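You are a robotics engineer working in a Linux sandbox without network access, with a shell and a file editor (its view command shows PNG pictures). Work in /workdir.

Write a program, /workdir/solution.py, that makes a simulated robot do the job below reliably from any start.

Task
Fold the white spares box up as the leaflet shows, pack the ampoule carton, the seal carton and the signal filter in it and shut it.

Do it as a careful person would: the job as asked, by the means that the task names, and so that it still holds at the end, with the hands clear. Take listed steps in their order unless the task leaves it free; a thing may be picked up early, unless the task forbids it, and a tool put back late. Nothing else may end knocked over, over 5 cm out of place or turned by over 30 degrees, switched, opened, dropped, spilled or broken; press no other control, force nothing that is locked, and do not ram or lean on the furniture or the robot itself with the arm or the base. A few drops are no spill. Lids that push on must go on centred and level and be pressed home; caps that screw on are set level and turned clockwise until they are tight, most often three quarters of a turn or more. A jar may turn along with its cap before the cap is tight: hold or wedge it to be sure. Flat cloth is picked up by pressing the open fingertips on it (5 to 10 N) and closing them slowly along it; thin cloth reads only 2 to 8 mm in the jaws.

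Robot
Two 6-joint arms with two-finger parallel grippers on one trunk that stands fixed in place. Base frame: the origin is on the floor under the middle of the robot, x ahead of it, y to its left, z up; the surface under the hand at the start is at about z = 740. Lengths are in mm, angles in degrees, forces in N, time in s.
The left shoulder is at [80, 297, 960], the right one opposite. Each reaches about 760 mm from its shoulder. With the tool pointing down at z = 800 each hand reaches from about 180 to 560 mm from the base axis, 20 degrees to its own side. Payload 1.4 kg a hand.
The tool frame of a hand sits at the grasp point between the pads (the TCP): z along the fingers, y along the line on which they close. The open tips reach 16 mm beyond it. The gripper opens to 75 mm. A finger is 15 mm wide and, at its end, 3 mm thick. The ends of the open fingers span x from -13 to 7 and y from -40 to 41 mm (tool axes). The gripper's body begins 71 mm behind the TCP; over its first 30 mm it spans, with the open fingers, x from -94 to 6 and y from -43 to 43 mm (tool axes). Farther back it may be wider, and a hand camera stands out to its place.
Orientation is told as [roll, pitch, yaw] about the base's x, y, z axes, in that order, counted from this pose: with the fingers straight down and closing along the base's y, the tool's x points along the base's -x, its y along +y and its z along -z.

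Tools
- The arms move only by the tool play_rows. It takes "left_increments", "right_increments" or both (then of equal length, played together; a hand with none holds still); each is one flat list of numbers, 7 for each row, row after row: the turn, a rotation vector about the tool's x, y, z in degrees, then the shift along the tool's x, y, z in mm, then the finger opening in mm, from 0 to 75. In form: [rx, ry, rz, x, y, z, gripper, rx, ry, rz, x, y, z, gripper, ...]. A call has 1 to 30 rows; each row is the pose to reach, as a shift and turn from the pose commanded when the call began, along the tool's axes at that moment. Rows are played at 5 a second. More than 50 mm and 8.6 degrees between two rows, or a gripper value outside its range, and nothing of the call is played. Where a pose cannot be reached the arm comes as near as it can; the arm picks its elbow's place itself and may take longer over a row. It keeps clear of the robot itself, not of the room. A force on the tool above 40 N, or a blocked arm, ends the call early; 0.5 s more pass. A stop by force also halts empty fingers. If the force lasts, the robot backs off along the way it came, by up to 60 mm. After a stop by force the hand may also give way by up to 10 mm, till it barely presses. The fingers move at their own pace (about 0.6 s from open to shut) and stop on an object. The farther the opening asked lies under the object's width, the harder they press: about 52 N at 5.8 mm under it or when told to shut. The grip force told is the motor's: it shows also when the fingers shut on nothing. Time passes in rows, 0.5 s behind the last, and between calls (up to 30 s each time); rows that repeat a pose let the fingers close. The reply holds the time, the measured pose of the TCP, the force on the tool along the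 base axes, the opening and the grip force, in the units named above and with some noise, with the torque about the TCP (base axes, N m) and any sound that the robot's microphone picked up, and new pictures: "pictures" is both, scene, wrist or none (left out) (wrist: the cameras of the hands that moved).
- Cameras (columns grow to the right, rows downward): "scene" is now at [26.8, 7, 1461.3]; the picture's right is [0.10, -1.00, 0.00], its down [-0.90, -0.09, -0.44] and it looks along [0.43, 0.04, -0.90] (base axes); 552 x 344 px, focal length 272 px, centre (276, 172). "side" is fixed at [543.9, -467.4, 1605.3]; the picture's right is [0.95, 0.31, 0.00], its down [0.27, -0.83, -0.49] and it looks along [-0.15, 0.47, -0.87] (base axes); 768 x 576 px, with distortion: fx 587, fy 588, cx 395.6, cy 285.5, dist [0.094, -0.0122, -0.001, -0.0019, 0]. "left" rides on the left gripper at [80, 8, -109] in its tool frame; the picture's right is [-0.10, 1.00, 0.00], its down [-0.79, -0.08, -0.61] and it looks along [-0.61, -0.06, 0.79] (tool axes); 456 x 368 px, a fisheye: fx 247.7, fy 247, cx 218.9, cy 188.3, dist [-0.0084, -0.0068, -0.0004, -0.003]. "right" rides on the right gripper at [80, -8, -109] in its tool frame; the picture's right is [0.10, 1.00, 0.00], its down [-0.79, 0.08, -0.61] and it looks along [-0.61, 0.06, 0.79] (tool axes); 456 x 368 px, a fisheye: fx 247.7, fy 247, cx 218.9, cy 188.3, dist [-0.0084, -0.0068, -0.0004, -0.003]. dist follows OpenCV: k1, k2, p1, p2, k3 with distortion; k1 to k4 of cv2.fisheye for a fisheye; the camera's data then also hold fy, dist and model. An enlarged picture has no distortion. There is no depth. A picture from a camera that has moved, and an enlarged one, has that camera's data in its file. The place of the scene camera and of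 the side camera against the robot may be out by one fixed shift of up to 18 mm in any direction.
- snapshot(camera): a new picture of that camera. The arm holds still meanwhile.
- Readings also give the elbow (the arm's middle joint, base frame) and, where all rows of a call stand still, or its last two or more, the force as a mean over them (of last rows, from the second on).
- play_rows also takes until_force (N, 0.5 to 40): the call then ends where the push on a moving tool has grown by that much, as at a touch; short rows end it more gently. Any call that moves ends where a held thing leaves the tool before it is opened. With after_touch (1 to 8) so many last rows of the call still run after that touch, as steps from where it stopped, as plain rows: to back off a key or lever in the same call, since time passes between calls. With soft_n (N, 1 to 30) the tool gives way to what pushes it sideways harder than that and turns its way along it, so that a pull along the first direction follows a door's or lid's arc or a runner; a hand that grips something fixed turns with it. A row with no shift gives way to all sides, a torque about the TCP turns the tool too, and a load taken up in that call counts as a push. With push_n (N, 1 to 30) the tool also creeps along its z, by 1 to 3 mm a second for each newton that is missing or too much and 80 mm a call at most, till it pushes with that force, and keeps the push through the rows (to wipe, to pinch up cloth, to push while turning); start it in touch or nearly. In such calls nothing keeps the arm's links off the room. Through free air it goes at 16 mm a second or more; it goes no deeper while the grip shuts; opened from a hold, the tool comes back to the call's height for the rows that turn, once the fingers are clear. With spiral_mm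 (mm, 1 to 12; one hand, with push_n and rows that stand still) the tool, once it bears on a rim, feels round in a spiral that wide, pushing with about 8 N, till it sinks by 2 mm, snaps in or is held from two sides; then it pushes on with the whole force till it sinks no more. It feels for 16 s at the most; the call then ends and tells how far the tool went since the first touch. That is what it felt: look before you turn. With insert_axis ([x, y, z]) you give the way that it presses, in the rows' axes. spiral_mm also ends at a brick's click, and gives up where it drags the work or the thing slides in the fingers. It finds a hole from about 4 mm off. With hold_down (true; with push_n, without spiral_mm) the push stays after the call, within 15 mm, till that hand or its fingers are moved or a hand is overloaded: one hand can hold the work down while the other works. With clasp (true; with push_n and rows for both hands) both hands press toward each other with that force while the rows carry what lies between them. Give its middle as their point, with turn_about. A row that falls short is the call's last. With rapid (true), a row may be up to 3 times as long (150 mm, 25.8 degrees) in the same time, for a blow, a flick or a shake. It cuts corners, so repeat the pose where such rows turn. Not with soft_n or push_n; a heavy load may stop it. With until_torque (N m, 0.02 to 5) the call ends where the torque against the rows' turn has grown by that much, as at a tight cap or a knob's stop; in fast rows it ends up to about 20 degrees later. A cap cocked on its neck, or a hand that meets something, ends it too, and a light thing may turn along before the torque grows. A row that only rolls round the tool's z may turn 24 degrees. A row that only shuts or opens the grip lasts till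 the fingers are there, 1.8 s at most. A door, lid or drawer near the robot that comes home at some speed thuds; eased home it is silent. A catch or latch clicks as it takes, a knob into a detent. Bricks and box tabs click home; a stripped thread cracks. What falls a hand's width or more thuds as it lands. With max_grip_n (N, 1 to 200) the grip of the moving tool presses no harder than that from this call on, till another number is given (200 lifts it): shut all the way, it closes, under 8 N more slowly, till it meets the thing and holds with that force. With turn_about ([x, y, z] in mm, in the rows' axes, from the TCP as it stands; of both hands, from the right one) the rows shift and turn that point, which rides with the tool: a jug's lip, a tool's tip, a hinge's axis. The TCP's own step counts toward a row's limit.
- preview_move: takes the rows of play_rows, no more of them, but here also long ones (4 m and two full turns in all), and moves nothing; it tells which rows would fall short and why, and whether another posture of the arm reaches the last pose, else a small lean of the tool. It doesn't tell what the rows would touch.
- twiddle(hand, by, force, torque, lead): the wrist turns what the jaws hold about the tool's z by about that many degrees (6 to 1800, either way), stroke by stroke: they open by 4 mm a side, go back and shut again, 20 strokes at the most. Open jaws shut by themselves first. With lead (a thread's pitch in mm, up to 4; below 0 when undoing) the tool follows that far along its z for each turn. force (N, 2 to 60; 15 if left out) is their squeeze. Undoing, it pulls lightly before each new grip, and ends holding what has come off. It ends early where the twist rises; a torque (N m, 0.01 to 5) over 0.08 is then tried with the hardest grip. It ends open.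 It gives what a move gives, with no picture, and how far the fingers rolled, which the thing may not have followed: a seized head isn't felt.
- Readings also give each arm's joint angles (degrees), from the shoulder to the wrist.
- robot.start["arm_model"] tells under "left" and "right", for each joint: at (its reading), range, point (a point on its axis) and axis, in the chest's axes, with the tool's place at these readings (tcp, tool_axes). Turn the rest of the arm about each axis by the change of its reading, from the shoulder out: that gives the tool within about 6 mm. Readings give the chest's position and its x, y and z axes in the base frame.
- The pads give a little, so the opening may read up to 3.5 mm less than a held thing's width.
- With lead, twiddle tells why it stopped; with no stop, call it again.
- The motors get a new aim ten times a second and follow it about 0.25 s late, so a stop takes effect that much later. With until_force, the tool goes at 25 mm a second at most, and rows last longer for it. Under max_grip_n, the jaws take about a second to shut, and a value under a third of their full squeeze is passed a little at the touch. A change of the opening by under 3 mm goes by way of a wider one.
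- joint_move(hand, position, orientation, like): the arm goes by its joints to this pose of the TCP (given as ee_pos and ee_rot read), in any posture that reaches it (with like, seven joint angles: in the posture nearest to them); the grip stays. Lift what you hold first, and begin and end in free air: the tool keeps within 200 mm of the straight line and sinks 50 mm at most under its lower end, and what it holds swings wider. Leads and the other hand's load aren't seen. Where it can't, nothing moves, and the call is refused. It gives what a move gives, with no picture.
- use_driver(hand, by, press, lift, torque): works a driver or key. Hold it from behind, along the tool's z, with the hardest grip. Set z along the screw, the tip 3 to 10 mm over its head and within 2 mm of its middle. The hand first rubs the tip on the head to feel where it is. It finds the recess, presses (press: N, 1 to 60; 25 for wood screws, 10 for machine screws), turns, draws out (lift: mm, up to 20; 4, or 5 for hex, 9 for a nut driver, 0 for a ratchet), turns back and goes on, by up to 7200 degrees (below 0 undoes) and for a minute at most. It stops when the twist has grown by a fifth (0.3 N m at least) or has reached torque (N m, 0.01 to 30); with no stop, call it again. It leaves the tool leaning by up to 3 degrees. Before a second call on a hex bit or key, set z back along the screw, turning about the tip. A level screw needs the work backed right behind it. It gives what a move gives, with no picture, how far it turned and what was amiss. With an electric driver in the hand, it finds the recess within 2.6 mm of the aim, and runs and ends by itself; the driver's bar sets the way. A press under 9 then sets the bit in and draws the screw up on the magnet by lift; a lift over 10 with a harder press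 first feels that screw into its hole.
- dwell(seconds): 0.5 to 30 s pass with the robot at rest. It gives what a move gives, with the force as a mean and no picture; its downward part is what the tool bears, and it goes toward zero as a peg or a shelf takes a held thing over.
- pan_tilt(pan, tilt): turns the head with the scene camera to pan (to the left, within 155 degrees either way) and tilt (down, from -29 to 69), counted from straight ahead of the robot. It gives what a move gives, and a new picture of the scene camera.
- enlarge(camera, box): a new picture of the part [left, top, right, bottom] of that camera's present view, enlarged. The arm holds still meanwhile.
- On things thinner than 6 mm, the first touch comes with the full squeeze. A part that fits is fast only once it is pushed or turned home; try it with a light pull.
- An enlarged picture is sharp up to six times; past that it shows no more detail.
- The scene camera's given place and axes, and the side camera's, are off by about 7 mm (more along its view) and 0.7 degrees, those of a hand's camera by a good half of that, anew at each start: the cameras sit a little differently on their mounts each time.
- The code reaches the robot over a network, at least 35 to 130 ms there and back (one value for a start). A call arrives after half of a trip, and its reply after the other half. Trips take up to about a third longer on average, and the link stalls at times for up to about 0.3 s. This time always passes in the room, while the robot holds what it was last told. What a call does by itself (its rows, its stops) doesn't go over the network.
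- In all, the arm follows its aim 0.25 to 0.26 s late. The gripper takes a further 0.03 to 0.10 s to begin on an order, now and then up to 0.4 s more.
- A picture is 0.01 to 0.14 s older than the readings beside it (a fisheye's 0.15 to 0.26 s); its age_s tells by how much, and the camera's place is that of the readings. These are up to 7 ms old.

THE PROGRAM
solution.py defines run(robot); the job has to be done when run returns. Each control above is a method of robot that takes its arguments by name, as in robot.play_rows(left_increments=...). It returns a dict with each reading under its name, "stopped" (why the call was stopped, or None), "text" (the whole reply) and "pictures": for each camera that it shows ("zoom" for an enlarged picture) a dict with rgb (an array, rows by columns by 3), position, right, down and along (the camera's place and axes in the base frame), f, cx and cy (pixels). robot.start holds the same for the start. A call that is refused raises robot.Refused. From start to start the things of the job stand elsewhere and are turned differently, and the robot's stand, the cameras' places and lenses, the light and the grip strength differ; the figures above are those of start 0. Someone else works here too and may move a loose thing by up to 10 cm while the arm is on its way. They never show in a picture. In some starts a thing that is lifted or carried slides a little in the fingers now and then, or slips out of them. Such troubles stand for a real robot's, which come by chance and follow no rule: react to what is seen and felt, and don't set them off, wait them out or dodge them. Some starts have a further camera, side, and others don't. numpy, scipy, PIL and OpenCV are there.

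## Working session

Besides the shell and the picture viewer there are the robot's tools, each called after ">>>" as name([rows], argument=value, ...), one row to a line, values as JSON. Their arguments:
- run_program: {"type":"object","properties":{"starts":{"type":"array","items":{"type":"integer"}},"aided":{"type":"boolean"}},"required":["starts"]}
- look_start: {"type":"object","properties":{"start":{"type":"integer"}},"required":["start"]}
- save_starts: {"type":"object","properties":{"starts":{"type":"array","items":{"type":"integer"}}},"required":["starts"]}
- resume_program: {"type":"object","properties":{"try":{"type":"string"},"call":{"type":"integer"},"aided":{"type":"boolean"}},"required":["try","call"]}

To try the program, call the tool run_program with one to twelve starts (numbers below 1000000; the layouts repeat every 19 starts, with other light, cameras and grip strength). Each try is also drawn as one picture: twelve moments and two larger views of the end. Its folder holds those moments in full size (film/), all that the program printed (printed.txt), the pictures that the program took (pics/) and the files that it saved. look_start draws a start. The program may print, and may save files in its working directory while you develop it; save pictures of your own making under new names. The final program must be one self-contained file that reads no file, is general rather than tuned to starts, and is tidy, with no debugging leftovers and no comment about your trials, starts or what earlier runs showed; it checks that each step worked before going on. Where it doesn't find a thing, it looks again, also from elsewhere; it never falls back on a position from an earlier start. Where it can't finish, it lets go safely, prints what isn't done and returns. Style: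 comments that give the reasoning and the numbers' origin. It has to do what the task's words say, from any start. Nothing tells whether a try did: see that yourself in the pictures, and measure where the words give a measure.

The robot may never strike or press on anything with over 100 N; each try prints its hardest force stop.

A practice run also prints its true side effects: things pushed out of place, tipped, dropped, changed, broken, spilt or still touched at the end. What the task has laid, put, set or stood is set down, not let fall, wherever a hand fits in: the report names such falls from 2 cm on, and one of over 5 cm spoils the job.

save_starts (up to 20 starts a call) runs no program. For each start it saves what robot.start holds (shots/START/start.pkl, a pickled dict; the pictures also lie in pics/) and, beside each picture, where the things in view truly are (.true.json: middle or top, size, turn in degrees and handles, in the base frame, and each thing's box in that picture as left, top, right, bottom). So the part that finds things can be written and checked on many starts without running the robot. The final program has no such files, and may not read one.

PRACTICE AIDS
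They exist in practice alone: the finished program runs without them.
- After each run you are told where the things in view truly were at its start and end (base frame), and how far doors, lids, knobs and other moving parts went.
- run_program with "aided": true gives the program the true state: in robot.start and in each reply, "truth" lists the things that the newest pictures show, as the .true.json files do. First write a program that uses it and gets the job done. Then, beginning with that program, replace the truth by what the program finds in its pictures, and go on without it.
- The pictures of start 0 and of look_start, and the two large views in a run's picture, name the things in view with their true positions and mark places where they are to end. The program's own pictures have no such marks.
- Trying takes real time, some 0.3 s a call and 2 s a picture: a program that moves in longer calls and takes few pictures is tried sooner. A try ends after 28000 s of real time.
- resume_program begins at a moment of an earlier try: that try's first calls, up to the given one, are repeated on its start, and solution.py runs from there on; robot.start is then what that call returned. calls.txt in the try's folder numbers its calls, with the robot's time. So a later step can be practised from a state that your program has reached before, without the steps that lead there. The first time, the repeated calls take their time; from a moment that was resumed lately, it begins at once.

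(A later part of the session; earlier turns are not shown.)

>>> run_program(starts=[57,58,59,60,63,66,67,68,70,71,72,74], aided=true)

```text
start 57: the program ran to its end; ended at 1204 s after 681 calls; force stops 0; side effects: none; picture: runs/071_start57/film.png
truly, at the start (base frame, mm): white spares box middle [404.0, 127.0, 741.0], turned -171.0 degrees; ampoule carton middle [305.0, -240.0, 750.0], turned 169.0 degrees; white spares box inside top [404.0, 125.0, 743.0], turned -171.0 degrees; seal carton middle [448.0, -326.0, 750.0], turned 103.0 degrees; signal filter middle [331.0, 407.0, 750.0], turned -118.0 degrees; white spares box right lid wing middle [320.0, -97.0, 741.0], turned to 0.0 degrees (shut 90.0, open 0.0); white spares box right side middle [279.0, 108.0, 741.0], turned to 0.0 degrees (shut 90.0, open 0.0); white spares box right front ear middle [264.0, 214.0, 741.0], turned to -0.0 degrees (shut 90.0, open 0.0); white spares box right back ear middle [295.0, 4.0, 741.0], turned to 0.0 degrees (shut 90.0, open 0.0); white spares box front wall middle [388.0, 231.0, 741.0], turned to -0.0 degrees (shut 90.0, open 0.0); white spares box wall top middle [384.0, 259.0, 741.0], turned to -0.0 degrees (shut 90.0, open 0.0); white spares box lid middle [434.0, -77.0, 741.0], turned to 0.0 degrees (shut 90.0, open 0.0); white spares box inner wall middle [380.0, 285.0, 741.0], turned to 0.0 degrees (shut 90.0, open 0.0); white spares box back wall middle [419.0, 22.0, 741.0], turned to -0.0 degrees (shut 90.0, open 0.0); white spares box lid flap middle [448.0, -172.0, 741.0], turned to 0.0 degrees (shut 90.0, open 0.0); white spares box left side middle [528.0, 145.0, 741.0], turned to 0.0 degrees (shut 90.0, open 0.0)
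truly, at the end (base frame, mm): white spares box middle [379.0, 110.0, 741.0], turned 162.0 degrees; ampoule carton middle [314.0, 509.0, 750.0], turned -90.0 degrees; white spares box inside top [379.0, 108.0, 743.0], turned 162.0 degrees; seal carton middle [256.0, 418.0, 750.0], turned 89.0 degrees; signal filter middle [331.0, 407.0, 750.0], turned -118.0 degrees
truly, parts that move: white spares box right lid wing turns from 90 (shut) to 0 (open) degrees: 0 at the start, 0 to 0.2 on the way, 0.1 at the end; white spares box right side turns from 90 (shut) to 0 (open) degrees: 0 at the start, 0 to 148 on the way, 90.3 at the end; white spares box right front ear turns from 90 (shut) to 0 (open) degrees: -0 at the start, -27.8 to 157.4 on the way, 89.6 at the end; white spares box right back ear turns from 90 (shut) to 0 (open) degrees: 0 at the start, -27.8 to 158.1 on the way, 91.9 at the end; white spares box front wall turns from 90 (shut) to 0 (open) degrees: -0 at the start, -6 to 90.6 on the way, 89.5 at the end; white spares box wall top turns from 90 (shut) to 0 (open) degrees: -0 at the start, -0.2 to 98.3 on the way, 79.7 at the end; white spares box lid turns from 90 (shut) to 0 (open) degrees: 0 at the start, -1.2 to 14.3 on the way, -1.1 at the end; white spares box inner wall turns from 90 (shut) to 0 (open) degrees: 0 at the start, -0.1 to 107.7 on the way, 99.3 at the end
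FAILED fold_lid Trouble('the right hand was stopped on its way')

start 58: the program ran to its end; ended at 1293 s after 705 calls; force stops 4, the hardest at 40 N; side effects: none; picture: runs/071_start58/film.png
truly, at the start (base frame, mm): white spares box middle [321.0, 76.0, 741.0], turned -28.0 degrees; ampoule carton middle [341.0, -279.0, 750.0], turned 35.0 degrees; white spares box inside top [322.0, 78.0, 743.0], turned -28.0 degrees; seal carton middle [494.0, -210.0, 750.0], turned 174.0 degrees; signal filter middle [476.0, 439.0, 750.0], turned -31.0 degrees; white spares box back wall middle [371.0, 169.0, 741.0], turned to -0.0 degrees (shut 90.0, open 0.0); white spares box right front ear middle [381.0, -78.0, 741.0], turned to -0.0 degrees (shut 90.0, open 0.0); white spares box inner wall middle [246.0, -65.0, 741.0], turned to 0.0 degrees (shut 90.0, open 0.0); white spares box wall top middle [259.0, -41.0, 741.0], turned to -0.0 degrees (shut 90.0, open 0.0); white spares box front wall middle [272.0, -17.0, 741.0], turned to -0.0 degrees (shut 90.0, open 0.0); white spares box lid middle [419.0, 258.0, 741.0], turned to 0.0 degrees (shut 90.0, open 0.0); white spares box left back ear middle [261.0, 228.0, 741.0], turned to 0.0 degrees (shut 90.0, open 0.0); white spares box right back ear middle [482.0, 110.0, 741.0], turned to 0.0 degrees (shut 90.0, open 0.0); white spares box left side middle [211.0, 135.0, 741.0], turned to 0.0 degrees (shut 90.0, open 0.0); white spares box left lid wing middle [319.0, 315.0, 741.0], turned to 0.0 degrees (shut 90.0, open 0.0); white spares box right side middle [432.0, 17.0, 741.0], turned to 0.0 degrees (shut 90.0, open 0.0)
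truly, at the end (base frame, mm): white spares box middle [377.0, -90.0, 741.0], turned 20.0 degrees; ampoule carton middle [275.0, -386.0, 750.0], turned -88.0 degrees; white spares box inside top [377.0, -88.0, 743.0], turned 20.0 degrees; seal carton middle [356.0, -386.0, 750.0], turned 92.0 degrees; signal filter middle [436.0, -385.0, 750.0], turned -87.0 degrees
truly, parts that move: white spares box back wall turns from 90 (shut) to 0 (open) degrees: -0 at the start, -2.4 to 90.9 on the way, 38.7 at the end; white spares box right front ear turns from 90 (shut) to 0 (open) degrees: -0 at the start, -27.8 to 157.1 on the way, 89.9 at the end; white spares box inner wall turns from 90 (shut) to 0 (open) degrees: 0 at the start, 0 to 108.4 on the way, 98.6 at the end; white spares box wall top turns from 90 (shut) to 0 (open) degrees: -0 at the start, -0.2 to 97.8 on the way, 80.4 at the end; white spares box front wall turns from 90 (shut) to 0 (open) degrees: -0 at the start, -3.9 to 90.6 on the way, 89.5 at the end; white spares box lid turns from 90 (shut) to 0 (open) degrees: 0 at the start, -1.2 to 14.2 on the way, -1.2 at the end; white spares box left back ear turns from 90 (shut) to 0 (open) degrees: 0 at the start, -29.6 to 158.3 on the way, 94 at the end; white spares box right back ear turns from 90 (shut) to 0 (open) degrees: 0 at the start, -27.8 to 157.8 on the way, 93.5 at the end
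FAILED fold_lid Trouble('the left hand was stopped on its way')

start 59: the program ran to its end; ended at 1462 s after 766 calls; force stops 2, the hardest at 40 N; side effects: none; picture: runs/071_start59/film.png
truly, at the start (base frame, mm): white spares box middle [283.0, 9.0, 741.0], turned -16.0 degrees; ampoule carton middle [266.0, -285.0, 750.0], turned -22.0 degrees; white spares box inside top [284.0, 11.0, 743.0], turned -16.0 degrees; seal carton middle [488.0, -267.0, 750.0], turned 60.0 degrees; signal filter middle [237.0, 529.0, 750.0], turned -36.0 degrees; white spares box right front ear middle [374.0, -128.0, 741.0], turned to -0.0 degrees (shut 90.0, open 0.0); white spares box inner wall middle [239.0, -144.0, 741.0], turned to -0.0 degrees (shut 90.0, open 0.0); white spares box wall top middle [247.0, -119.0, 741.0], turned to -0.0 degrees (shut 90.0, open 0.0); white spares box back wall middle [312.0, 111.0, 741.0], turned to -0.0 degrees (shut 90.0, open 0.0); white spares box front wall middle [254.0, -92.0, 741.0], turned to -0.0 degrees (shut 90.0, open 0.0); white spares box lid middle [340.0, 208.0, 741.0], turned to 0.0 degrees (shut 90.0, open 0.0); white spares box right side middle [404.0, -25.0, 741.0], turned to 0.0 degrees (shut 90.0, open 0.0); white spares box left back ear middle [191.0, 145.0, 741.0], turned to 0.0 degrees (shut 90.0, open 0.0); white spares box left lid wing middle [229.0, 242.0, 741.0], turned to 0.0 degrees (shut 90.0, open 0.0); white spares box right back ear middle [433.0, 76.0, 741.0], turned to 0.0 degrees (shut 90.0, open 0.0); white spares box right lid wing middle [451.0, 179.0, 741.0], turned to 0.0 degrees (shut 90.0, open 0.0)
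truly, at the end (base frame, mm): white spares box middle [371.0, -94.0, 741.0], turned 13.0 degrees; ampoule carton middle [282.0, -377.0, 750.0], turned -89.0 degrees; white spares box inside top [371.0, -92.0, 743.0], turned 13.0 degrees; seal carton middle [361.0, -380.0, 750.0], turned -89.0 degrees; signal filter middle [338.0, -481.0, 750.0], turned 0.0 degrees
truly, parts that move: white spares box right front ear turns from 90 (shut) to 0 (open) degrees: -0 at the start, -39.6 to 157.1 on the way, 89.9 at the end; white spares box inner wall turns from 90 (shut) to 0 (open) degrees: -0 at the start, -0 to 108.9 on the way, 98.4 at the end; white spares box wall top turns from 90 (shut) to 0 (open) degrees: -0 at the start, -0.3 to 98.5 on the way, 80.6 at the end; white spares box back wall turns from 90 (shut) to 0 (open) degrees: -0 at the start, -2.5 to 91 on the way, 38 at the end; white spares box front wall turns from 90 (shut) to 0 (open) degrees: -0 at the start, -6.2 to 90.6 on the way, 89.5 at the end; white spares box lid turns from 90 (shut) to 0 (open) degrees: 0 at the start, -1.1 to 14 on the way, -1.1 at the end; white spares box right side turns from 90 (shut) to 0 (open) degrees: 0 at the start, 0 to 151.3 on the way, 88.6 at the end; white spares box left back ear turns from 90 (shut) to 0 (open) degrees: 0 at the start, -27.2 to 158.2 on the way, 94 at the end
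FAILED fold_lid Trouble('the left hand was stopped on its way')

start 60: the program ran to its end; ended at 1375 s after 736 calls; force stops 1, the hardest at 40 N; side effects: none; picture: runs/071_start60/film.png
truly, at the start (base frame, mm): white spares box middle [276.0, 56.0, 741.0], turned 0.0 degrees; ampoule carton middle [282.0, -290.0, 750.0], turned 163.0 degrees; white spares box inside top [276.0, 58.0, 743.0], turned 0.0 degrees; seal carton middle [265.0, -193.0, 750.0], turned -138.0 degrees; signal filter middle [325.0, 508.0, 750.0], turned 18.0 degrees; white spares box lid middle [277.0, 262.0, 741.0], turned to 0.0 degrees (shut 90.0, open 0.0); white spares box inner wall middle [275.0, -104.0, 741.0], turned to -0.0 degrees (shut 90.0, open 0.0); white spares box back wall middle [276.0, 162.0, 741.0], turned to -0.0 degrees (shut 90.0, open 0.0); white spares box wall top middle [275.0, -77.0, 741.0], turned to -0.0 degrees (shut 90.0, open 0.0); white spares box right lid wing middle [392.0, 265.0, 741.0], turned to 0.0 degrees (shut 90.0, open 0.0); white spares box front wall middle [275.0, -50.0, 741.0], turned to -0.0 degrees (shut 90.0, open 0.0); white spares box right back ear middle [402.0, 161.0, 741.0], turned to 0.0 degrees (shut 90.0, open 0.0); white spares box lid flap middle [277.0, 359.0, 741.0], turned to 0.0 degrees (shut 90.0, open 0.0); white spares box left front ear middle [150.0, -51.0, 741.0], turned to -0.0 degrees (shut 90.0, open 0.0); white spares box left lid wing middle [162.0, 266.0, 741.0], turned to 0.0 degrees (shut 90.0, open 0.0); white spares box right front ear middle [401.0, -52.0, 741.0], turned to -0.0 degrees (shut 90.0, open 0.0)
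truly, at the end (base frame, mm): white spares box middle [380.0, -90.0, 741.0], turned 20.0 degrees; ampoule carton middle [362.0, -388.0, 750.0], turned 91.0 degrees; white spares box inside top [379.0, -88.0, 743.0], turned 20.0 degrees; seal carton middle [282.0, -389.0, 750.0], turned 91.0 degrees; signal filter middle [440.0, -387.0, 750.0], turned -89.0 degrees
truly, parts that move: white spares box lid turns from 90 (shut) to 0 (open) degrees: 0 at the start, -1.2 to 14.1 on the way, -1.2 at the end; white spares box inner wall turns from 90 (shut) to 0 (open) degrees: -0 at the start, -0 to 107.4 on the way, 99.7 at the end; white spares box back wall turns from 90 (shut) to 0 (open) degrees: -0 at the start, -3.1 to 91.1 on the way, 37.7 at the end; white spares box wall top turns from 90 (shut) to 0 (open) degrees: -0 at the start, -0.3 to 98.7 on the way, 79.3 at the end; white spares box right lid wing turns from 90 (shut) to 0 (open) degrees: 0 at the start, 0 to 155.8 on the way, 92.6 at the end; white spares box front wall turns from 90 (shut) to 0 (open) degrees: -0 at the start, -7.7 to 91.2 on the way, 89.5 at the end; white spares box right back ear turns from 90 (shut) to 0 (open) degrees: 0 at the start, -12.7 to 157.3 on the way, 93.3 at the end; white spares box lid flap turns from 90 (shut) to 0 (open) degrees: 0 at the start, -8.3 to 2.7 on the way, -1.1 at the end
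FAILED fold_lid Trouble('the left hand was stopped on its way')

start 63: the program ran to its end; ended at 1204 s after 687 calls; force stops 2, the hardest at 40 N; side effects: none; picture: runs/071_start63/film.png
truly, at the start (base frame, mm): white spares box middle [373.0, -38.0, 741.0], turned -3.0 degrees; ampoule carton middle [610.0, -187.0, 750.0], turned -157.0 degrees; white spares box inside top [373.0, -37.0, 743.0], turned -3.0 degrees; seal carton middle [504.0, -355.0, 750.0], turned 163.0 degrees; signal filter middle [425.0, 374.0, 750.0], turned 31.0 degrees; white spares box wall top middle [367.0, -171.0, 741.0], turned to -0.0 degrees (shut 90.0, open 0.0); white spares box front wall middle [369.0, -144.0, 741.0], turned to -0.0 degrees (shut 90.0, open 0.0); white spares box inner wall middle [366.0, -198.0, 741.0], turned to -0.0 degrees (shut 90.0, open 0.0); white spares box left front ear middle [243.0, -140.0, 741.0], turned to -0.0 degrees (shut 90.0, open 0.0); white spares box left back ear middle [253.0, 73.0, 741.0], turned to 0.0 degrees (shut 90.0, open 0.0); white spares box right front ear middle [494.0, -151.0, 741.0], turned to -0.0 degrees (shut 90.0, open 0.0); white spares box left side middle [248.0, -33.0, 741.0], turned to 0.0 degrees (shut 90.0, open 0.0); white spares box back wall middle [378.0, 67.0, 741.0], turned to -0.0 degrees (shut 90.0, open 0.0); white spares box left lid wing middle [267.0, 176.0, 741.0], turned to 0.0 degrees (shut 90.0, open 0.0); white spares box right side middle [499.0, -44.0, 741.0], turned to 0.0 degrees (shut 90.0, open 0.0); white spares box lid middle [383.0, 168.0, 741.0], turned to 0.0 degrees (shut 90.0, open 0.0)
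truly, at the end (base frame, mm): white spares box middle [387.0, -106.0, 741.0], turned 6.0 degrees; ampoule carton middle [347.0, -397.0, 750.0], turned 91.0 degrees; white spares box inside top [387.0, -104.0, 743.0], turned 6.0 degrees; seal carton middle [267.0, -399.0, 750.0], turned 90.0 degrees; signal filter middle [325.0, -499.0, 750.0], turned 0.0 degrees
truly, parts that move: white spares box wall top turns from 90 (shut) to 0 (open) degrees: -0 at the start, -0.2 to 97.7 on the way, 79.9 at the end; white spares box front wall turns from 90 (shut) to 0 (open) degrees: -0 at the start, -4.4 to 91.5 on the way, 89.5 at the end; white spares box inner wall turns from 90 (shut) to 0 (open) degrees: -0 at the start, -0.1 to 107.5 on the way, 99.1 at the end; white spares box left front ear turns from 90 (shut) to 0 (open) degrees: -0 at the start, -12.2 to 157.6 on the way, 89.6 at the end; white spares box left back ear turns from 90 (shut) to 0 (open) degrees: 0 at the start, -12.2 to 157.8 on the way, 91.4 at the end; white spares box right front ear turns from 90 (shut) to 0 (open) degrees: -0 at the start, -15.1 to 157.1 on the way, 89.6 at the end; white spares box left side turns from 90 (shut) to 0 (open) degrees: 0 at the start, 0 to 140.4 on the way, 90 at the end; white spares box back wall turns from 90 (shut) to 0 (open) degrees: -0 at the start, -2.5 to 36.2 on the way, 10.4 at the end
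FAILED raise_back Trouble('it did not come out right')

start 66: the program ran to its end; ended at 1502 s after 767 calls; force stops 0; side effects: none; picture: runs/071_start66/film.png
truly, at the start (base frame, mm): white spares box middle [421.0, -63.0, 741.0], turned -18.0 degrees; ampoule carton middle [474.0, -328.0, 750.0], turned -164.0 degrees; white spares box inside top [422.0, -61.0, 743.0], turned -18.0 degrees; seal carton middle [460.0, -421.0, 750.0], turned 178.0 degrees; signal filter middle [467.0, 362.0, 750.0], turned 145.0 degrees; white spares box left front ear middle [269.0, -127.0, 741.0], turned to -0.0 degrees (shut 90.0, open 0.0); white spares box wall top middle [381.0, -190.0, 741.0], turned to -0.0 degrees (shut 90.0, open 0.0); white spares box inner wall middle [373.0, -215.0, 741.0], turned to -0.0 degrees (shut 90.0, open 0.0); white spares box front wall middle [389.0, -164.0, 741.0], turned to -0.0 degrees (shut 90.0, open 0.0); white spares box left side middle [301.0, -25.0, 741.0], turned to 0.0 degrees (shut 90.0, open 0.0); white spares box lid flap middle [513.0, 225.0, 741.0], turned to 0.0 degrees (shut 90.0, open 0.0); white spares box right front ear middle [508.0, -203.0, 741.0], turned to -0.0 degrees (shut 90.0, open 0.0); white spares box left lid wing middle [375.0, 172.0, 741.0], turned to 0.0 degrees (shut 90.0, open 0.0); white spares box left back ear middle [334.0, 75.0, 741.0], turned to 0.0 degrees (shut 90.0, open 0.0); white spares box right side middle [541.0, -101.0, 741.0], turned to 0.0 degrees (shut 90.0, open 0.0); white spares box back wall middle [453.0, 38.0, 741.0], turned to -0.0 degrees (shut 90.0, open 0.0)
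truly, at the end (base frame, mm): white spares box middle [368.0, -59.0, 741.0], turned 0.0 degrees; ampoule carton middle [387.0, -88.0, 753.0], turned 180.0 degrees; white spares box inside top [368.0, -58.0, 743.0], turned 0.0 degrees; seal carton middle [390.0, -25.0, 753.0], turned -179.0 degrees; signal filter middle [307.0, -61.0, 753.0], turned -90.0 degrees
truly, parts that move: white spares box left front ear turns from 90 (shut) to 0 (open) degrees: -0 at the start, -27.1 to 157.8 on the way, 89.6 at the end; white spares box wall top turns from 90 (shut) to 0 (open) degrees: -0 at the start, -0.1 to 98.4 on the way, 79.8 at the end; white spares box inner wall turns from 90 (shut) to 0 (open) degrees: -0 at the start, -0.1 to 112.7 on the way, 99.2 at the end; white spares box front wall turns from 90 (shut) to 0 (open) degrees: -0 at the start, -3.7 to 91 on the way, 89.5 at the end; white spares box left side turns from 90 (shut) to 0 (open) degrees: 0 at the start, 0 to 147.5 on the way, 90.2 at the end; white spares box lid flap turns from 90 (shut) to 0 (open) degrees: 0 at the start, -11.6 to 123.1 on the way, 86.2 at the end; white spares box right front ear turns from 90 (shut) to 0 (open) degrees: -0 at the start, -12.4 to 157 on the way, 89.6 at the end; white spares box left lid wing turns from 90 (shut) to 0 (open) degrees: 0 at the start, 0 to 155.2 on the way, 92.7 at the end

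start 67: the program ran to its end; ended at 982 s after 545 calls; force stops 2, the hardest at 40 N; side effects: none; picture: runs/071_start67/film.png
truly, at the start (base frame, mm): white spares box middle [428.0, -128.0, 741.0], turned -12.0 degrees; ampoule carton middle [343.0, -416.0, 750.0], turned -41.0 degrees; white spares box inside top [428.0, -127.0, 743.0], turned -12.0 degrees; seal carton middle [646.0, -366.0, 750.0], turned -137.0 degrees; signal filter middle [450.0, 271.0, 750.0], turned -106.0 degrees; white spares box left back ear middle [326.0, 0.0, 741.0], turned to 0.0 degrees (shut 90.0, open 0.0); white spares box inner wall middle [396.0, -285.0, 741.0], turned to -0.0 degrees (shut 90.0, open 0.0); white spares box wall top middle [401.0, -259.0, 741.0], turned to -0.0 degrees (shut 90.0, open 0.0); white spares box left side middle [305.0, -103.0, 741.0], turned to 0.0 degrees (shut 90.0, open 0.0); white spares box front wall middle [407.0, -232.0, 741.0], turned to -0.0 degrees (shut 90.0, open 0.0); white spares box left lid wing middle [357.0, 100.0, 741.0], turned to 0.0 degrees (shut 90.0, open 0.0); white spares box left front ear middle [283.0, -208.0, 741.0], turned to -0.0 degrees (shut 90.0, open 0.0); white spares box back wall middle [449.0, -25.0, 741.0], turned to -0.0 degrees (shut 90.0, open 0.0); white spares box right front ear middle [529.0, -259.0, 741.0], turned to -0.0 degrees (shut 90.0, open 0.0); white spares box lid middle [469.0, 74.0, 741.0], turned to 0.0 degrees (shut 90.0, open 0.0); white spares box lid flap middle [489.0, 168.0, 741.0], turned to 0.0 degrees (shut 90.0, open 0.0)
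truly, at the end (base frame, mm): white spares box middle [404.0, -84.0, 741.0], turned 7.0 degrees; ampoule carton middle [343.0, -416.0, 750.0], turned -41.0 degrees; white spares box inside top [404.0, -82.0, 743.0], turned 7.0 degrees; seal carton middle [646.0, -366.0, 750.0], turned -137.0 degrees; signal filter middle [397.0, -510.0, 750.0], turned -89.0 degrees
truly, parts that move: white spares box left back ear turns from 90 (shut) to 0 (open) degrees: 0 at the start, -28.4 to 158.8 on the way, 90.6 at the end; white spares box inner wall turns from 90 (shut) to 0 (open) degrees: -0 at the start, -0 to 110 on the way, 98.8 at the end; white spares box wall top turns from 90 (shut) to 0 (open) degrees: -0 at the start, -0.3 to 98.4 on the way, 80.2 at the end; white spares box left side turns from 90 (shut) to 0 (open) degrees: 0 at the start, 0 to 148.2 on the way, 90.6 at the end; white spares box front wall turns from 90 (shut) to 0 (open) degrees: -0 at the start, -6.8 to 90.6 on the way, 89.5 at the end; white spares box left lid wing turns from 90 (shut) to 0 (open) degrees: 0 at the start, 0 to 0.3 on the way, 0.3 at the end; white spares box left front ear turns from 90 (shut) to 0 (open) degrees: -0 at the start, -27.9 to 157.8 on the way, 89.6 at the end; white spares box back wall turns from 90 (shut) to 0 (open) degrees: -0 at the start, -3.1 to 41.2 on the way, 13 at the end
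FAILED raise_back Trouble('it did not come out right')

start 68: the program ran to its end; ended at 1334 s after 713 calls; force stops 1, the hardest at 40 N; side effects: none; picture: runs/071_start68/film.png
truly, at the start (base frame, mm): white spares box middle [419.0, -66.0, 741.0], turned 4.0 degrees; ampoule carton middle [333.0, -492.0, 750.0], turned -94.0 degrees; white spares box inside top [419.0, -64.0, 743.0], turned 4.0 degrees; seal carton middle [483.0, -355.0, 750.0], turned 173.0 degrees; signal filter middle [631.0, 226.0, 750.0], turned -100.0 degrees; white spares box left back ear middle [286.0, 29.0, 741.0], turned to 0.0 degrees (shut 90.0, open 0.0); white spares box left side middle [294.0, -75.0, 741.0], turned to 0.0 degrees (shut 90.0, open 0.0); white spares box left lid wing middle [288.0, 134.0, 741.0], turned to 0.0 degrees (shut 90.0, open 0.0); white spares box back wall middle [411.0, 40.0, 741.0], turned to -0.0 degrees (shut 90.0, open 0.0); white spares box lid middle [403.0, 140.0, 741.0], turned to 0.0 degrees (shut 90.0, open 0.0); white spares box left front ear middle [302.0, -183.0, 741.0], turned to -0.0 degrees (shut 90.0, open 0.0); white spares box inner wall middle [431.0, -225.0, 741.0], turned to -0.0 degrees (shut 90.0, open 0.0); white spares box wall top middle [429.0, -199.0, 741.0], turned to -0.0 degrees (shut 90.0, open 0.0); white spares box front wall middle [427.0, -171.0, 741.0], turned to -0.0 degrees (shut 90.0, open 0.0); white spares box lid flap middle [396.0, 236.0, 741.0], turned to 0.0 degrees (shut 90.0, open 0.0); white spares box right back ear middle [536.0, 49.0, 741.0], turned to 0.0 degrees (shut 90.0, open 0.0)
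truly, at the end (base frame, mm): white spares box middle [403.0, -71.0, 741.0], turned 20.0 degrees; ampoule carton middle [333.0, -492.0, 750.0], turned -94.0 degrees; white spares box inside top [402.0, -69.0, 743.0], turned 20.0 degrees; seal carton middle [483.0, -355.0, 750.0], turned 173.0 degrees; signal filter middle [262.0, -377.0, 750.0], turned -90.0 degrees
truly, parts that move: white spares box left back ear turns from 90 (shut) to 0 (open) degrees: 0 at the start, -27 to 157.9 on the way, 93.7 at the end; white spares box left side turns from 90 (shut) to 0 (open) degrees: 0 at the start, 0 to 147.2 on the way, 89.7 at the end; white spares box left lid wing turns from 90 (shut) to 0 (open) degrees: 0 at the start, 0 to 0.3 on the way, 0.2 at the end; white spares box back wall turns from 90 (shut) to 0 (open) degrees: -0 at the start, -2 to 90.7 on the way, 38.1 at the end; white spares box lid turns from 90 (shut) to 0 (open) degrees: 0 at the start, -1.2 to 14.2 on the way, -1.2 at the end; white spares box left front ear turns from 90 (shut) to 0 (open) degrees: -0 at the start, -26.6 to 157.9 on the way, 89.6 at the end; white spares box inner wall turns from 90 (shut) to 0 (open) degrees: -0 at the start, -0 to 107.6 on the way, 98.3 at the end; white spares box wall top turns from 90 (shut) to 0 (open) degrees: -0 at the start, -0.3 to 98.3 on the way, 80.7 at the end
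FAILED fold_lid Trouble('the left hand was stopped on its way')

start 70: the program ran to its end; ended at 1420 s after 774 calls; force stops 0; side effects: none; picture: runs/071_start70/film.png
truly, at the start (base frame, mm): white spares box middle [441.0, 20.0, 741.0], turned 15.0 degrees; ampoule carton middle [335.0, -294.0, 750.0], turned -99.0 degrees; white spares box inside top [441.0, 22.0, 743.0], turned 15.0 degrees; seal carton middle [606.0, -199.0, 750.0], turned -99.0 degrees; signal filter middle [473.0, 407.0, 750.0], turned 112.0 degrees; white spares box lid middle [388.0, 219.0, 741.0], turned to 0.0 degrees (shut 90.0, open 0.0); white spares box left lid wing middle [276.0, 192.0, 741.0], turned to 0.0 degrees (shut 90.0, open 0.0); white spares box back wall middle [414.0, 122.0, 741.0], turned to -0.0 degrees (shut 90.0, open 0.0); white spares box left back ear middle [293.0, 89.0, 741.0], turned to 0.0 degrees (shut 90.0, open 0.0); white spares box lid flap middle [363.0, 312.0, 741.0], turned to 0.0 degrees (shut 90.0, open 0.0); white spares box right lid wing middle [499.0, 252.0, 741.0], turned to 0.0 degrees (shut 90.0, open 0.0); white spares box left front ear middle [348.0, -116.0, 741.0], turned to -0.0 degrees (shut 90.0, open 0.0); white spares box right back ear middle [535.0, 154.0, 741.0], turned to 0.0 degrees (shut 90.0, open 0.0); white spares box left side middle [320.0, -12.0, 741.0], turned to 0.0 degrees (shut 90.0, open 0.0); white spares box wall top middle [476.0, -108.0, 741.0], turned to -0.0 degrees (shut 90.0, open 0.0); white spares box front wall middle [469.0, -82.0, 741.0], turned to -0.0 degrees (shut 90.0, open 0.0)
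truly, at the end (base frame, mm): white spares box middle [373.0, -89.0, 741.0], turned 19.0 degrees; ampoule carton middle [280.0, -389.0, 750.0], turned -89.0 degrees; white spares box inside top [373.0, -87.0, 743.0], turned 19.0 degrees; seal carton middle [359.0, -387.0, 750.0], turned -89.0 degrees; signal filter middle [358.0, -469.0, 750.0], turned -179.0 degrees
truly, parts that move: white spares box lid turns from 90 (shut) to 0 (open) degrees: 0 at the start, -1.2 to 14.2 on the way, -1.2 at the end; white spares box left lid wing turns from 90 (shut) to 0 (open) degrees: 0 at the start, 0 to 0.6 on the way, 0.4 at the end; white spares box back wall turns from 90 (shut) to 0 (open) degrees: -0 at the start, -2.1 to 91 on the way, 39 at the end; white spares box left back ear turns from 90 (shut) to 0 (open) degrees: 0 at the start, -28.9 to 157.7 on the way, 93.6 at the end; white spares box lid flap turns from 90 (shut) to 0 (open) degrees: 0 at the start, -8.1 to 2.7 on the way, -1 at the end; white spares box right lid wing turns from 90 (shut) to 0 (open) degrees: 0 at the start, 0 to 155.3 on the way, 92.5 at the end; white spares box left front ear turns from 90 (shut) to 0 (open) degrees: -0 at the start, -28.4 to 158.2 on the way, 89.6 at the end; white spares box right back ear turns from 90 (shut) to 0 (open) degrees: 0 at the start, -20.4 to 157.8 on the way, 93.5 at the end
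FAILED fold_lid Trouble('the left hand was stopped on its way')

start 71: the program ran to its end; ended at 1429 s after 796 calls; force stops 0; side effects: none; picture: runs/071_start71/film.png
truly, at the start (base frame, mm): white spares box middle [310.0, -78.0, 741.0], turned -12.0 degrees; ampoule carton middle [328.0, -365.0, 750.0], turned -149.0 degrees; white spares box inside top [310.0, -76.0, 743.0], turned -12.0 degrees; seal carton middle [600.0, -236.0, 750.0], turned 61.0 degrees; signal filter middle [390.0, 363.0, 750.0], turned -77.0 degrees; white spares box wall top middle [283.0, -208.0, 741.0], turned to -0.0 degrees (shut 90.0, open 0.0); white spares box left back ear middle [209.0, 50.0, 741.0], turned to 0.0 degrees (shut 90.0, open 0.0); white spares box inner wall middle [278.0, -235.0, 741.0], turned to -0.0 degrees (shut 90.0, open 0.0); white spares box front wall middle [289.0, -182.0, 741.0], turned to -0.0 degrees (shut 90.0, open 0.0); white spares box back wall middle [331.0, 25.0, 741.0], turned to -0.0 degrees (shut 90.0, open 0.0); white spares box right front ear middle [411.0, -209.0, 741.0], turned to -0.0 degrees (shut 90.0, open 0.0); white spares box left lid wing middle [239.0, 150.0, 741.0], turned to 0.0 degrees (shut 90.0, open 0.0); white spares box lid middle [352.0, 124.0, 741.0], turned to 0.0 degrees (shut 90.0, open 0.0); white spares box left side middle [187.0, -53.0, 741.0], turned to 0.0 degrees (shut 90.0, open 0.0); white spares box right side middle [433.0, -104.0, 741.0], turned to 0.0 degrees (shut 90.0, open 0.0); white spares box left front ear middle [165.0, -158.0, 741.0], turned to -0.0 degrees (shut 90.0, open 0.0)
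truly, at the end (base frame, mm): white spares box middle [374.0, -82.0, 741.0], turned 19.0 degrees; ampoule carton middle [267.0, -379.0, 750.0], turned 91.0 degrees; white spares box inside top [374.0, -80.0, 743.0], turned 19.0 degrees; seal carton middle [303.0, -479.0, 750.0], turned 90.0 degrees; signal filter middle [346.0, -378.0, 750.0], turned -90.0 degrees
truly, parts that move: white spares box wall top turns from 90 (shut) to 0 (open) degrees: -0 at the start, -0.3 to 98.4 on the way, 80.2 at the end; white spares box left back ear turns from 90 (shut) to 0 (open) degrees: 0 at the start, -28.6 to 158 on the way, 93.7 at the end; white spares box inner wall turns from 90 (shut) to 0 (open) degrees: -0 at the start, -0 to 105.9 on the way, 98.8 at the end; white spares box front wall turns from 90 (shut) to 0 (open) degrees: -0 at the start, -5.4 to 90.6 on the way, 89.5 at the end; white spares box back wall turns from 90 (shut) to 0 (open) degrees: -0 at the start, -2.4 to 90.9 on the way, 39.1 at the end; white spares box right front ear turns from 90 (shut) to 0 (open) degrees: -0 at the start, -32.3 to 157.7 on the way, 89.9 at the end; white spares box left lid wing turns from 90 (shut) to 0 (open) degrees: 0 at the start, 0 to 0.3 on the way, 0.2 at the end; white spares box lid turns from 90 (shut) to 0 (open) degrees: 0 at the start, -1.2 to 14.3 on the way, -1.2 at the end
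FAILED fold_lid Trouble('the left hand was stopped on its way')

start 72: the program ran to its end; ended at 1624 s after 908 calls; force stops 0; side effects: none; picture: runs/071_start72/film.png
truly, at the start (base frame, mm): white spares box middle [334.0, -111.0, 741.0], turned 21.0 degrees; ampoule carton middle [431.0, -394.0, 750.0], turned 133.0 degrees; white spares box inside top [334.0, -109.0, 743.0], turned 21.0 degrees; seal carton middle [548.0, -324.0, 750.0], turned -176.0 degrees; signal filter middle [471.0, 377.0, 750.0], turned 148.0 degrees; white spares box wall top middle [383.0, -235.0, 741.0], turned to -0.0 degrees (shut 90.0, open 0.0); white spares box inner wall middle [392.0, -260.0, 741.0], turned to -0.0 degrees (shut 90.0, open 0.0); white spares box front wall middle [373.0, -209.0, 741.0], turned to -0.0 degrees (shut 90.0, open 0.0); white spares box lid middle [259.0, 82.0, 741.0], turned to -0.0 degrees (shut 90.0, open 0.0); white spares box back wall middle [296.0, -12.0, 741.0], turned to -0.0 degrees (shut 90.0, open 0.0); white spares box left front ear middle [256.0, -256.0, 741.0], turned to -0.0 degrees (shut 90.0, open 0.0); white spares box left lid wing middle [151.0, 42.0, 741.0], turned to 0.0 degrees (shut 90.0, open 0.0); white spares box right lid wing middle [366.0, 126.0, 741.0], turned to 0.0 degrees (shut 90.0, open 0.0); white spares box left back ear middle [179.0, -58.0, 741.0], turned to 0.0 degrees (shut 90.0, open 0.0); white spares box lid flap middle [224.0, 171.0, 741.0], turned to 0.0 degrees (shut 90.0, open 0.0); white spares box right back ear middle [413.0, 33.0, 741.0], turned to 0.0 degrees (shut 90.0, open 0.0)
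truly, at the end (base frame, mm): white spares box middle [370.0, -80.0, 741.0], turned 17.0 degrees; ampoule carton middle [431.0, -394.0, 750.0], turned 133.0 degrees; white spares box inside top [370.0, -79.0, 743.0], turned 17.0 degrees; seal carton middle [259.0, -382.0, 750.0], turned 92.0 degrees; signal filter middle [321.0, -462.0, 750.0], turned 89.0 degrees
truly, parts that move: white spares box wall top turns from 90 (shut) to 0 (open) degrees: -0 at the start, -0.1 to 97.7 on the way, 79.5 at the end; white spares box inner wall turns from 90 (shut) to 0 (open) degrees: -0 at the start, -0 to 113.4 on the way, 99.5 at the end; white spares box front wall turns from 90 (shut) to 0 (open) degrees: -0 at the start, -4.5 to 90.6 on the way, 89.5 at the end; white spares box lid turns from 90 (shut) to 0 (open) degrees: -0 at the start, -1 to 14.2 on the way, -1 at the end; white spares box back wall turns from 90 (shut) to 0 (open) degrees: -0 at the start, -0.5 to 90.8 on the way, 39.1 at the end; white spares box left front ear turns from 90 (shut) to 0 (open) degrees: -0 at the start, -22.3 to 157.1 on the way, 89.6 at the end; white spares box left lid wing turns from 90 (shut) to 0 (open) degrees: 0 at the start, 0 to 1.4 on the way, 1.1 at the end; white spares box right lid wing turns from 90 (shut) to 0 (open) degrees: 0 at the start, -0.3 to 155.7 on the way, 92.7 at the end
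FAILED fold_lid Trouble('the left hand was stopped on its way')

start 74: the program ran to its end; ended at 1319 s after 680 calls; force stops 0; side effects: none; picture: runs/071_start74/film.png
truly, at the start (base frame, mm): white spares box middle [435.0, 0.0, 741.0], turned 29.0 degrees; ampoule carton middle [316.0, -247.0, 750.0], turned 4.0 degrees; white spares box inside top [434.0, 2.0, 743.0], turned 29.0 degrees; seal carton middle [496.0, -255.0, 750.0], turned 134.0 degrees; signal filter middle [554.0, 396.0, 750.0], turned -78.0 degrees; white spares box back wall middle [384.0, 93.0, 741.0], turned to -0.0 degrees (shut 90.0, open 0.0); white spares box lid middle [336.0, 181.0, 741.0], turned to 0.0 degrees (shut 90.0, open 0.0); white spares box left back ear middle [274.0, 32.0, 741.0], turned to 0.0 degrees (shut 90.0, open 0.0); white spares box left lid wing middle [233.0, 128.0, 741.0], turned to 0.0 degrees (shut 90.0, open 0.0); white spares box left front ear middle [377.0, -154.0, 741.0], turned to -0.0 degrees (shut 90.0, open 0.0); white spares box left side middle [325.0, -60.0, 741.0], turned to 0.0 degrees (shut 90.0, open 0.0); white spares box lid flap middle [289.0, 265.0, 741.0], turned to 0.0 degrees (shut 90.0, open 0.0); white spares box right lid wing middle [435.0, 239.0, 741.0], turned to 0.0 degrees (shut 90.0, open 0.0); white spares box right back ear middle [494.0, 153.0, 741.0], turned to 0.0 degrees (shut 90.0, open 0.0); white spares box front wall middle [486.0, -92.0, 741.0], turned to -0.0 degrees (shut 90.0, open 0.0); white spares box right side middle [545.0, 61.0, 741.0], turned to 0.0 degrees (shut 90.0, open 0.0)
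truly, at the end (base frame, mm): white spares box middle [366.0, -70.0, 741.0], turned 1.0 degrees; ampoule carton middle [392.0, -96.0, 753.0], turned 0.0 degrees; white spares box inside top [366.0, -68.0, 743.0], turned 1.0 degrees; seal carton middle [389.0, -33.0, 753.0], turned -179.0 degrees; signal filter middle [309.0, -68.0, 753.0], turned 91.0 degrees
truly, parts that move: white spares box back wall turns from 90 (shut) to 0 (open) degrees: -0 at the start, -0.3 to 91 on the way, 87.6 at the end; white spares box lid turns from 90 (shut) to 0 (open) degrees: 0 at the start, -1.4 to 94.9 on the way, 94.9 at the end; white spares box left back ear turns from 90 (shut) to 0 (open) degrees: 0 at the start, -23.6 to 158.8 on the way, 89.8 at the end; white spares box left lid wing turns from 90 (shut) to 0 (open) degrees: 0 at the start, 0 to 154.6 on the way, 92.2 at the end; white spares box left front ear turns from 90 (shut) to 0 (open) degrees: -0 at the start, -23.3 to 157.5 on the way, 89.6 at the end; white spares box left side turns from 90 (shut) to 0 (open) degrees: 0 at the start, 0 to 146.2 on the way, 90.1 at the end; white spares box lid flap turns from 90 (shut) to 0 (open) degrees: 0 at the start, -15.1 to 127.4 on the way, 84.8 at the end; white spares box right lid wing turns from 90 (shut) to 0 (open) degrees: 0 at the start, 0 to 155.9 on the way, 92.8 at the end
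```

```bash
cd /workdir && for s in 57 58 59 60 68 70 71 72; do echo "=== $s"; grep -n -E "TROUBLE|stopped|STOP|fold_in|leant|other arm|robot's body" runs/071_start$s/printed.txt | cut -c1-260 | tail -9; done
```

```text
=== 57
1:FAILED fold_lid Trouble('the right hand was stopped on its way')
=== 58
1:FAILED fold_lid Trouble('the left hand was stopped on its way')
=== 59
1:FAILED fold_lid Trouble('the left hand was stopped on its way')
=== 60
1:FAILED fold_lid Trouble('the left hand was stopped on its way')
=== 68
1:FAILED fold_lid Trouble('the left hand was stopped on its way')
=== 70
1:FAILED fold_lid Trouble('the left hand was stopped on its way')
=== 71
1:FAILED fold_lid Trouble('the left hand was stopped on its way')
=== 72
1:FAILED fold_lid Trouble('the left hand was stopped on its way')
```

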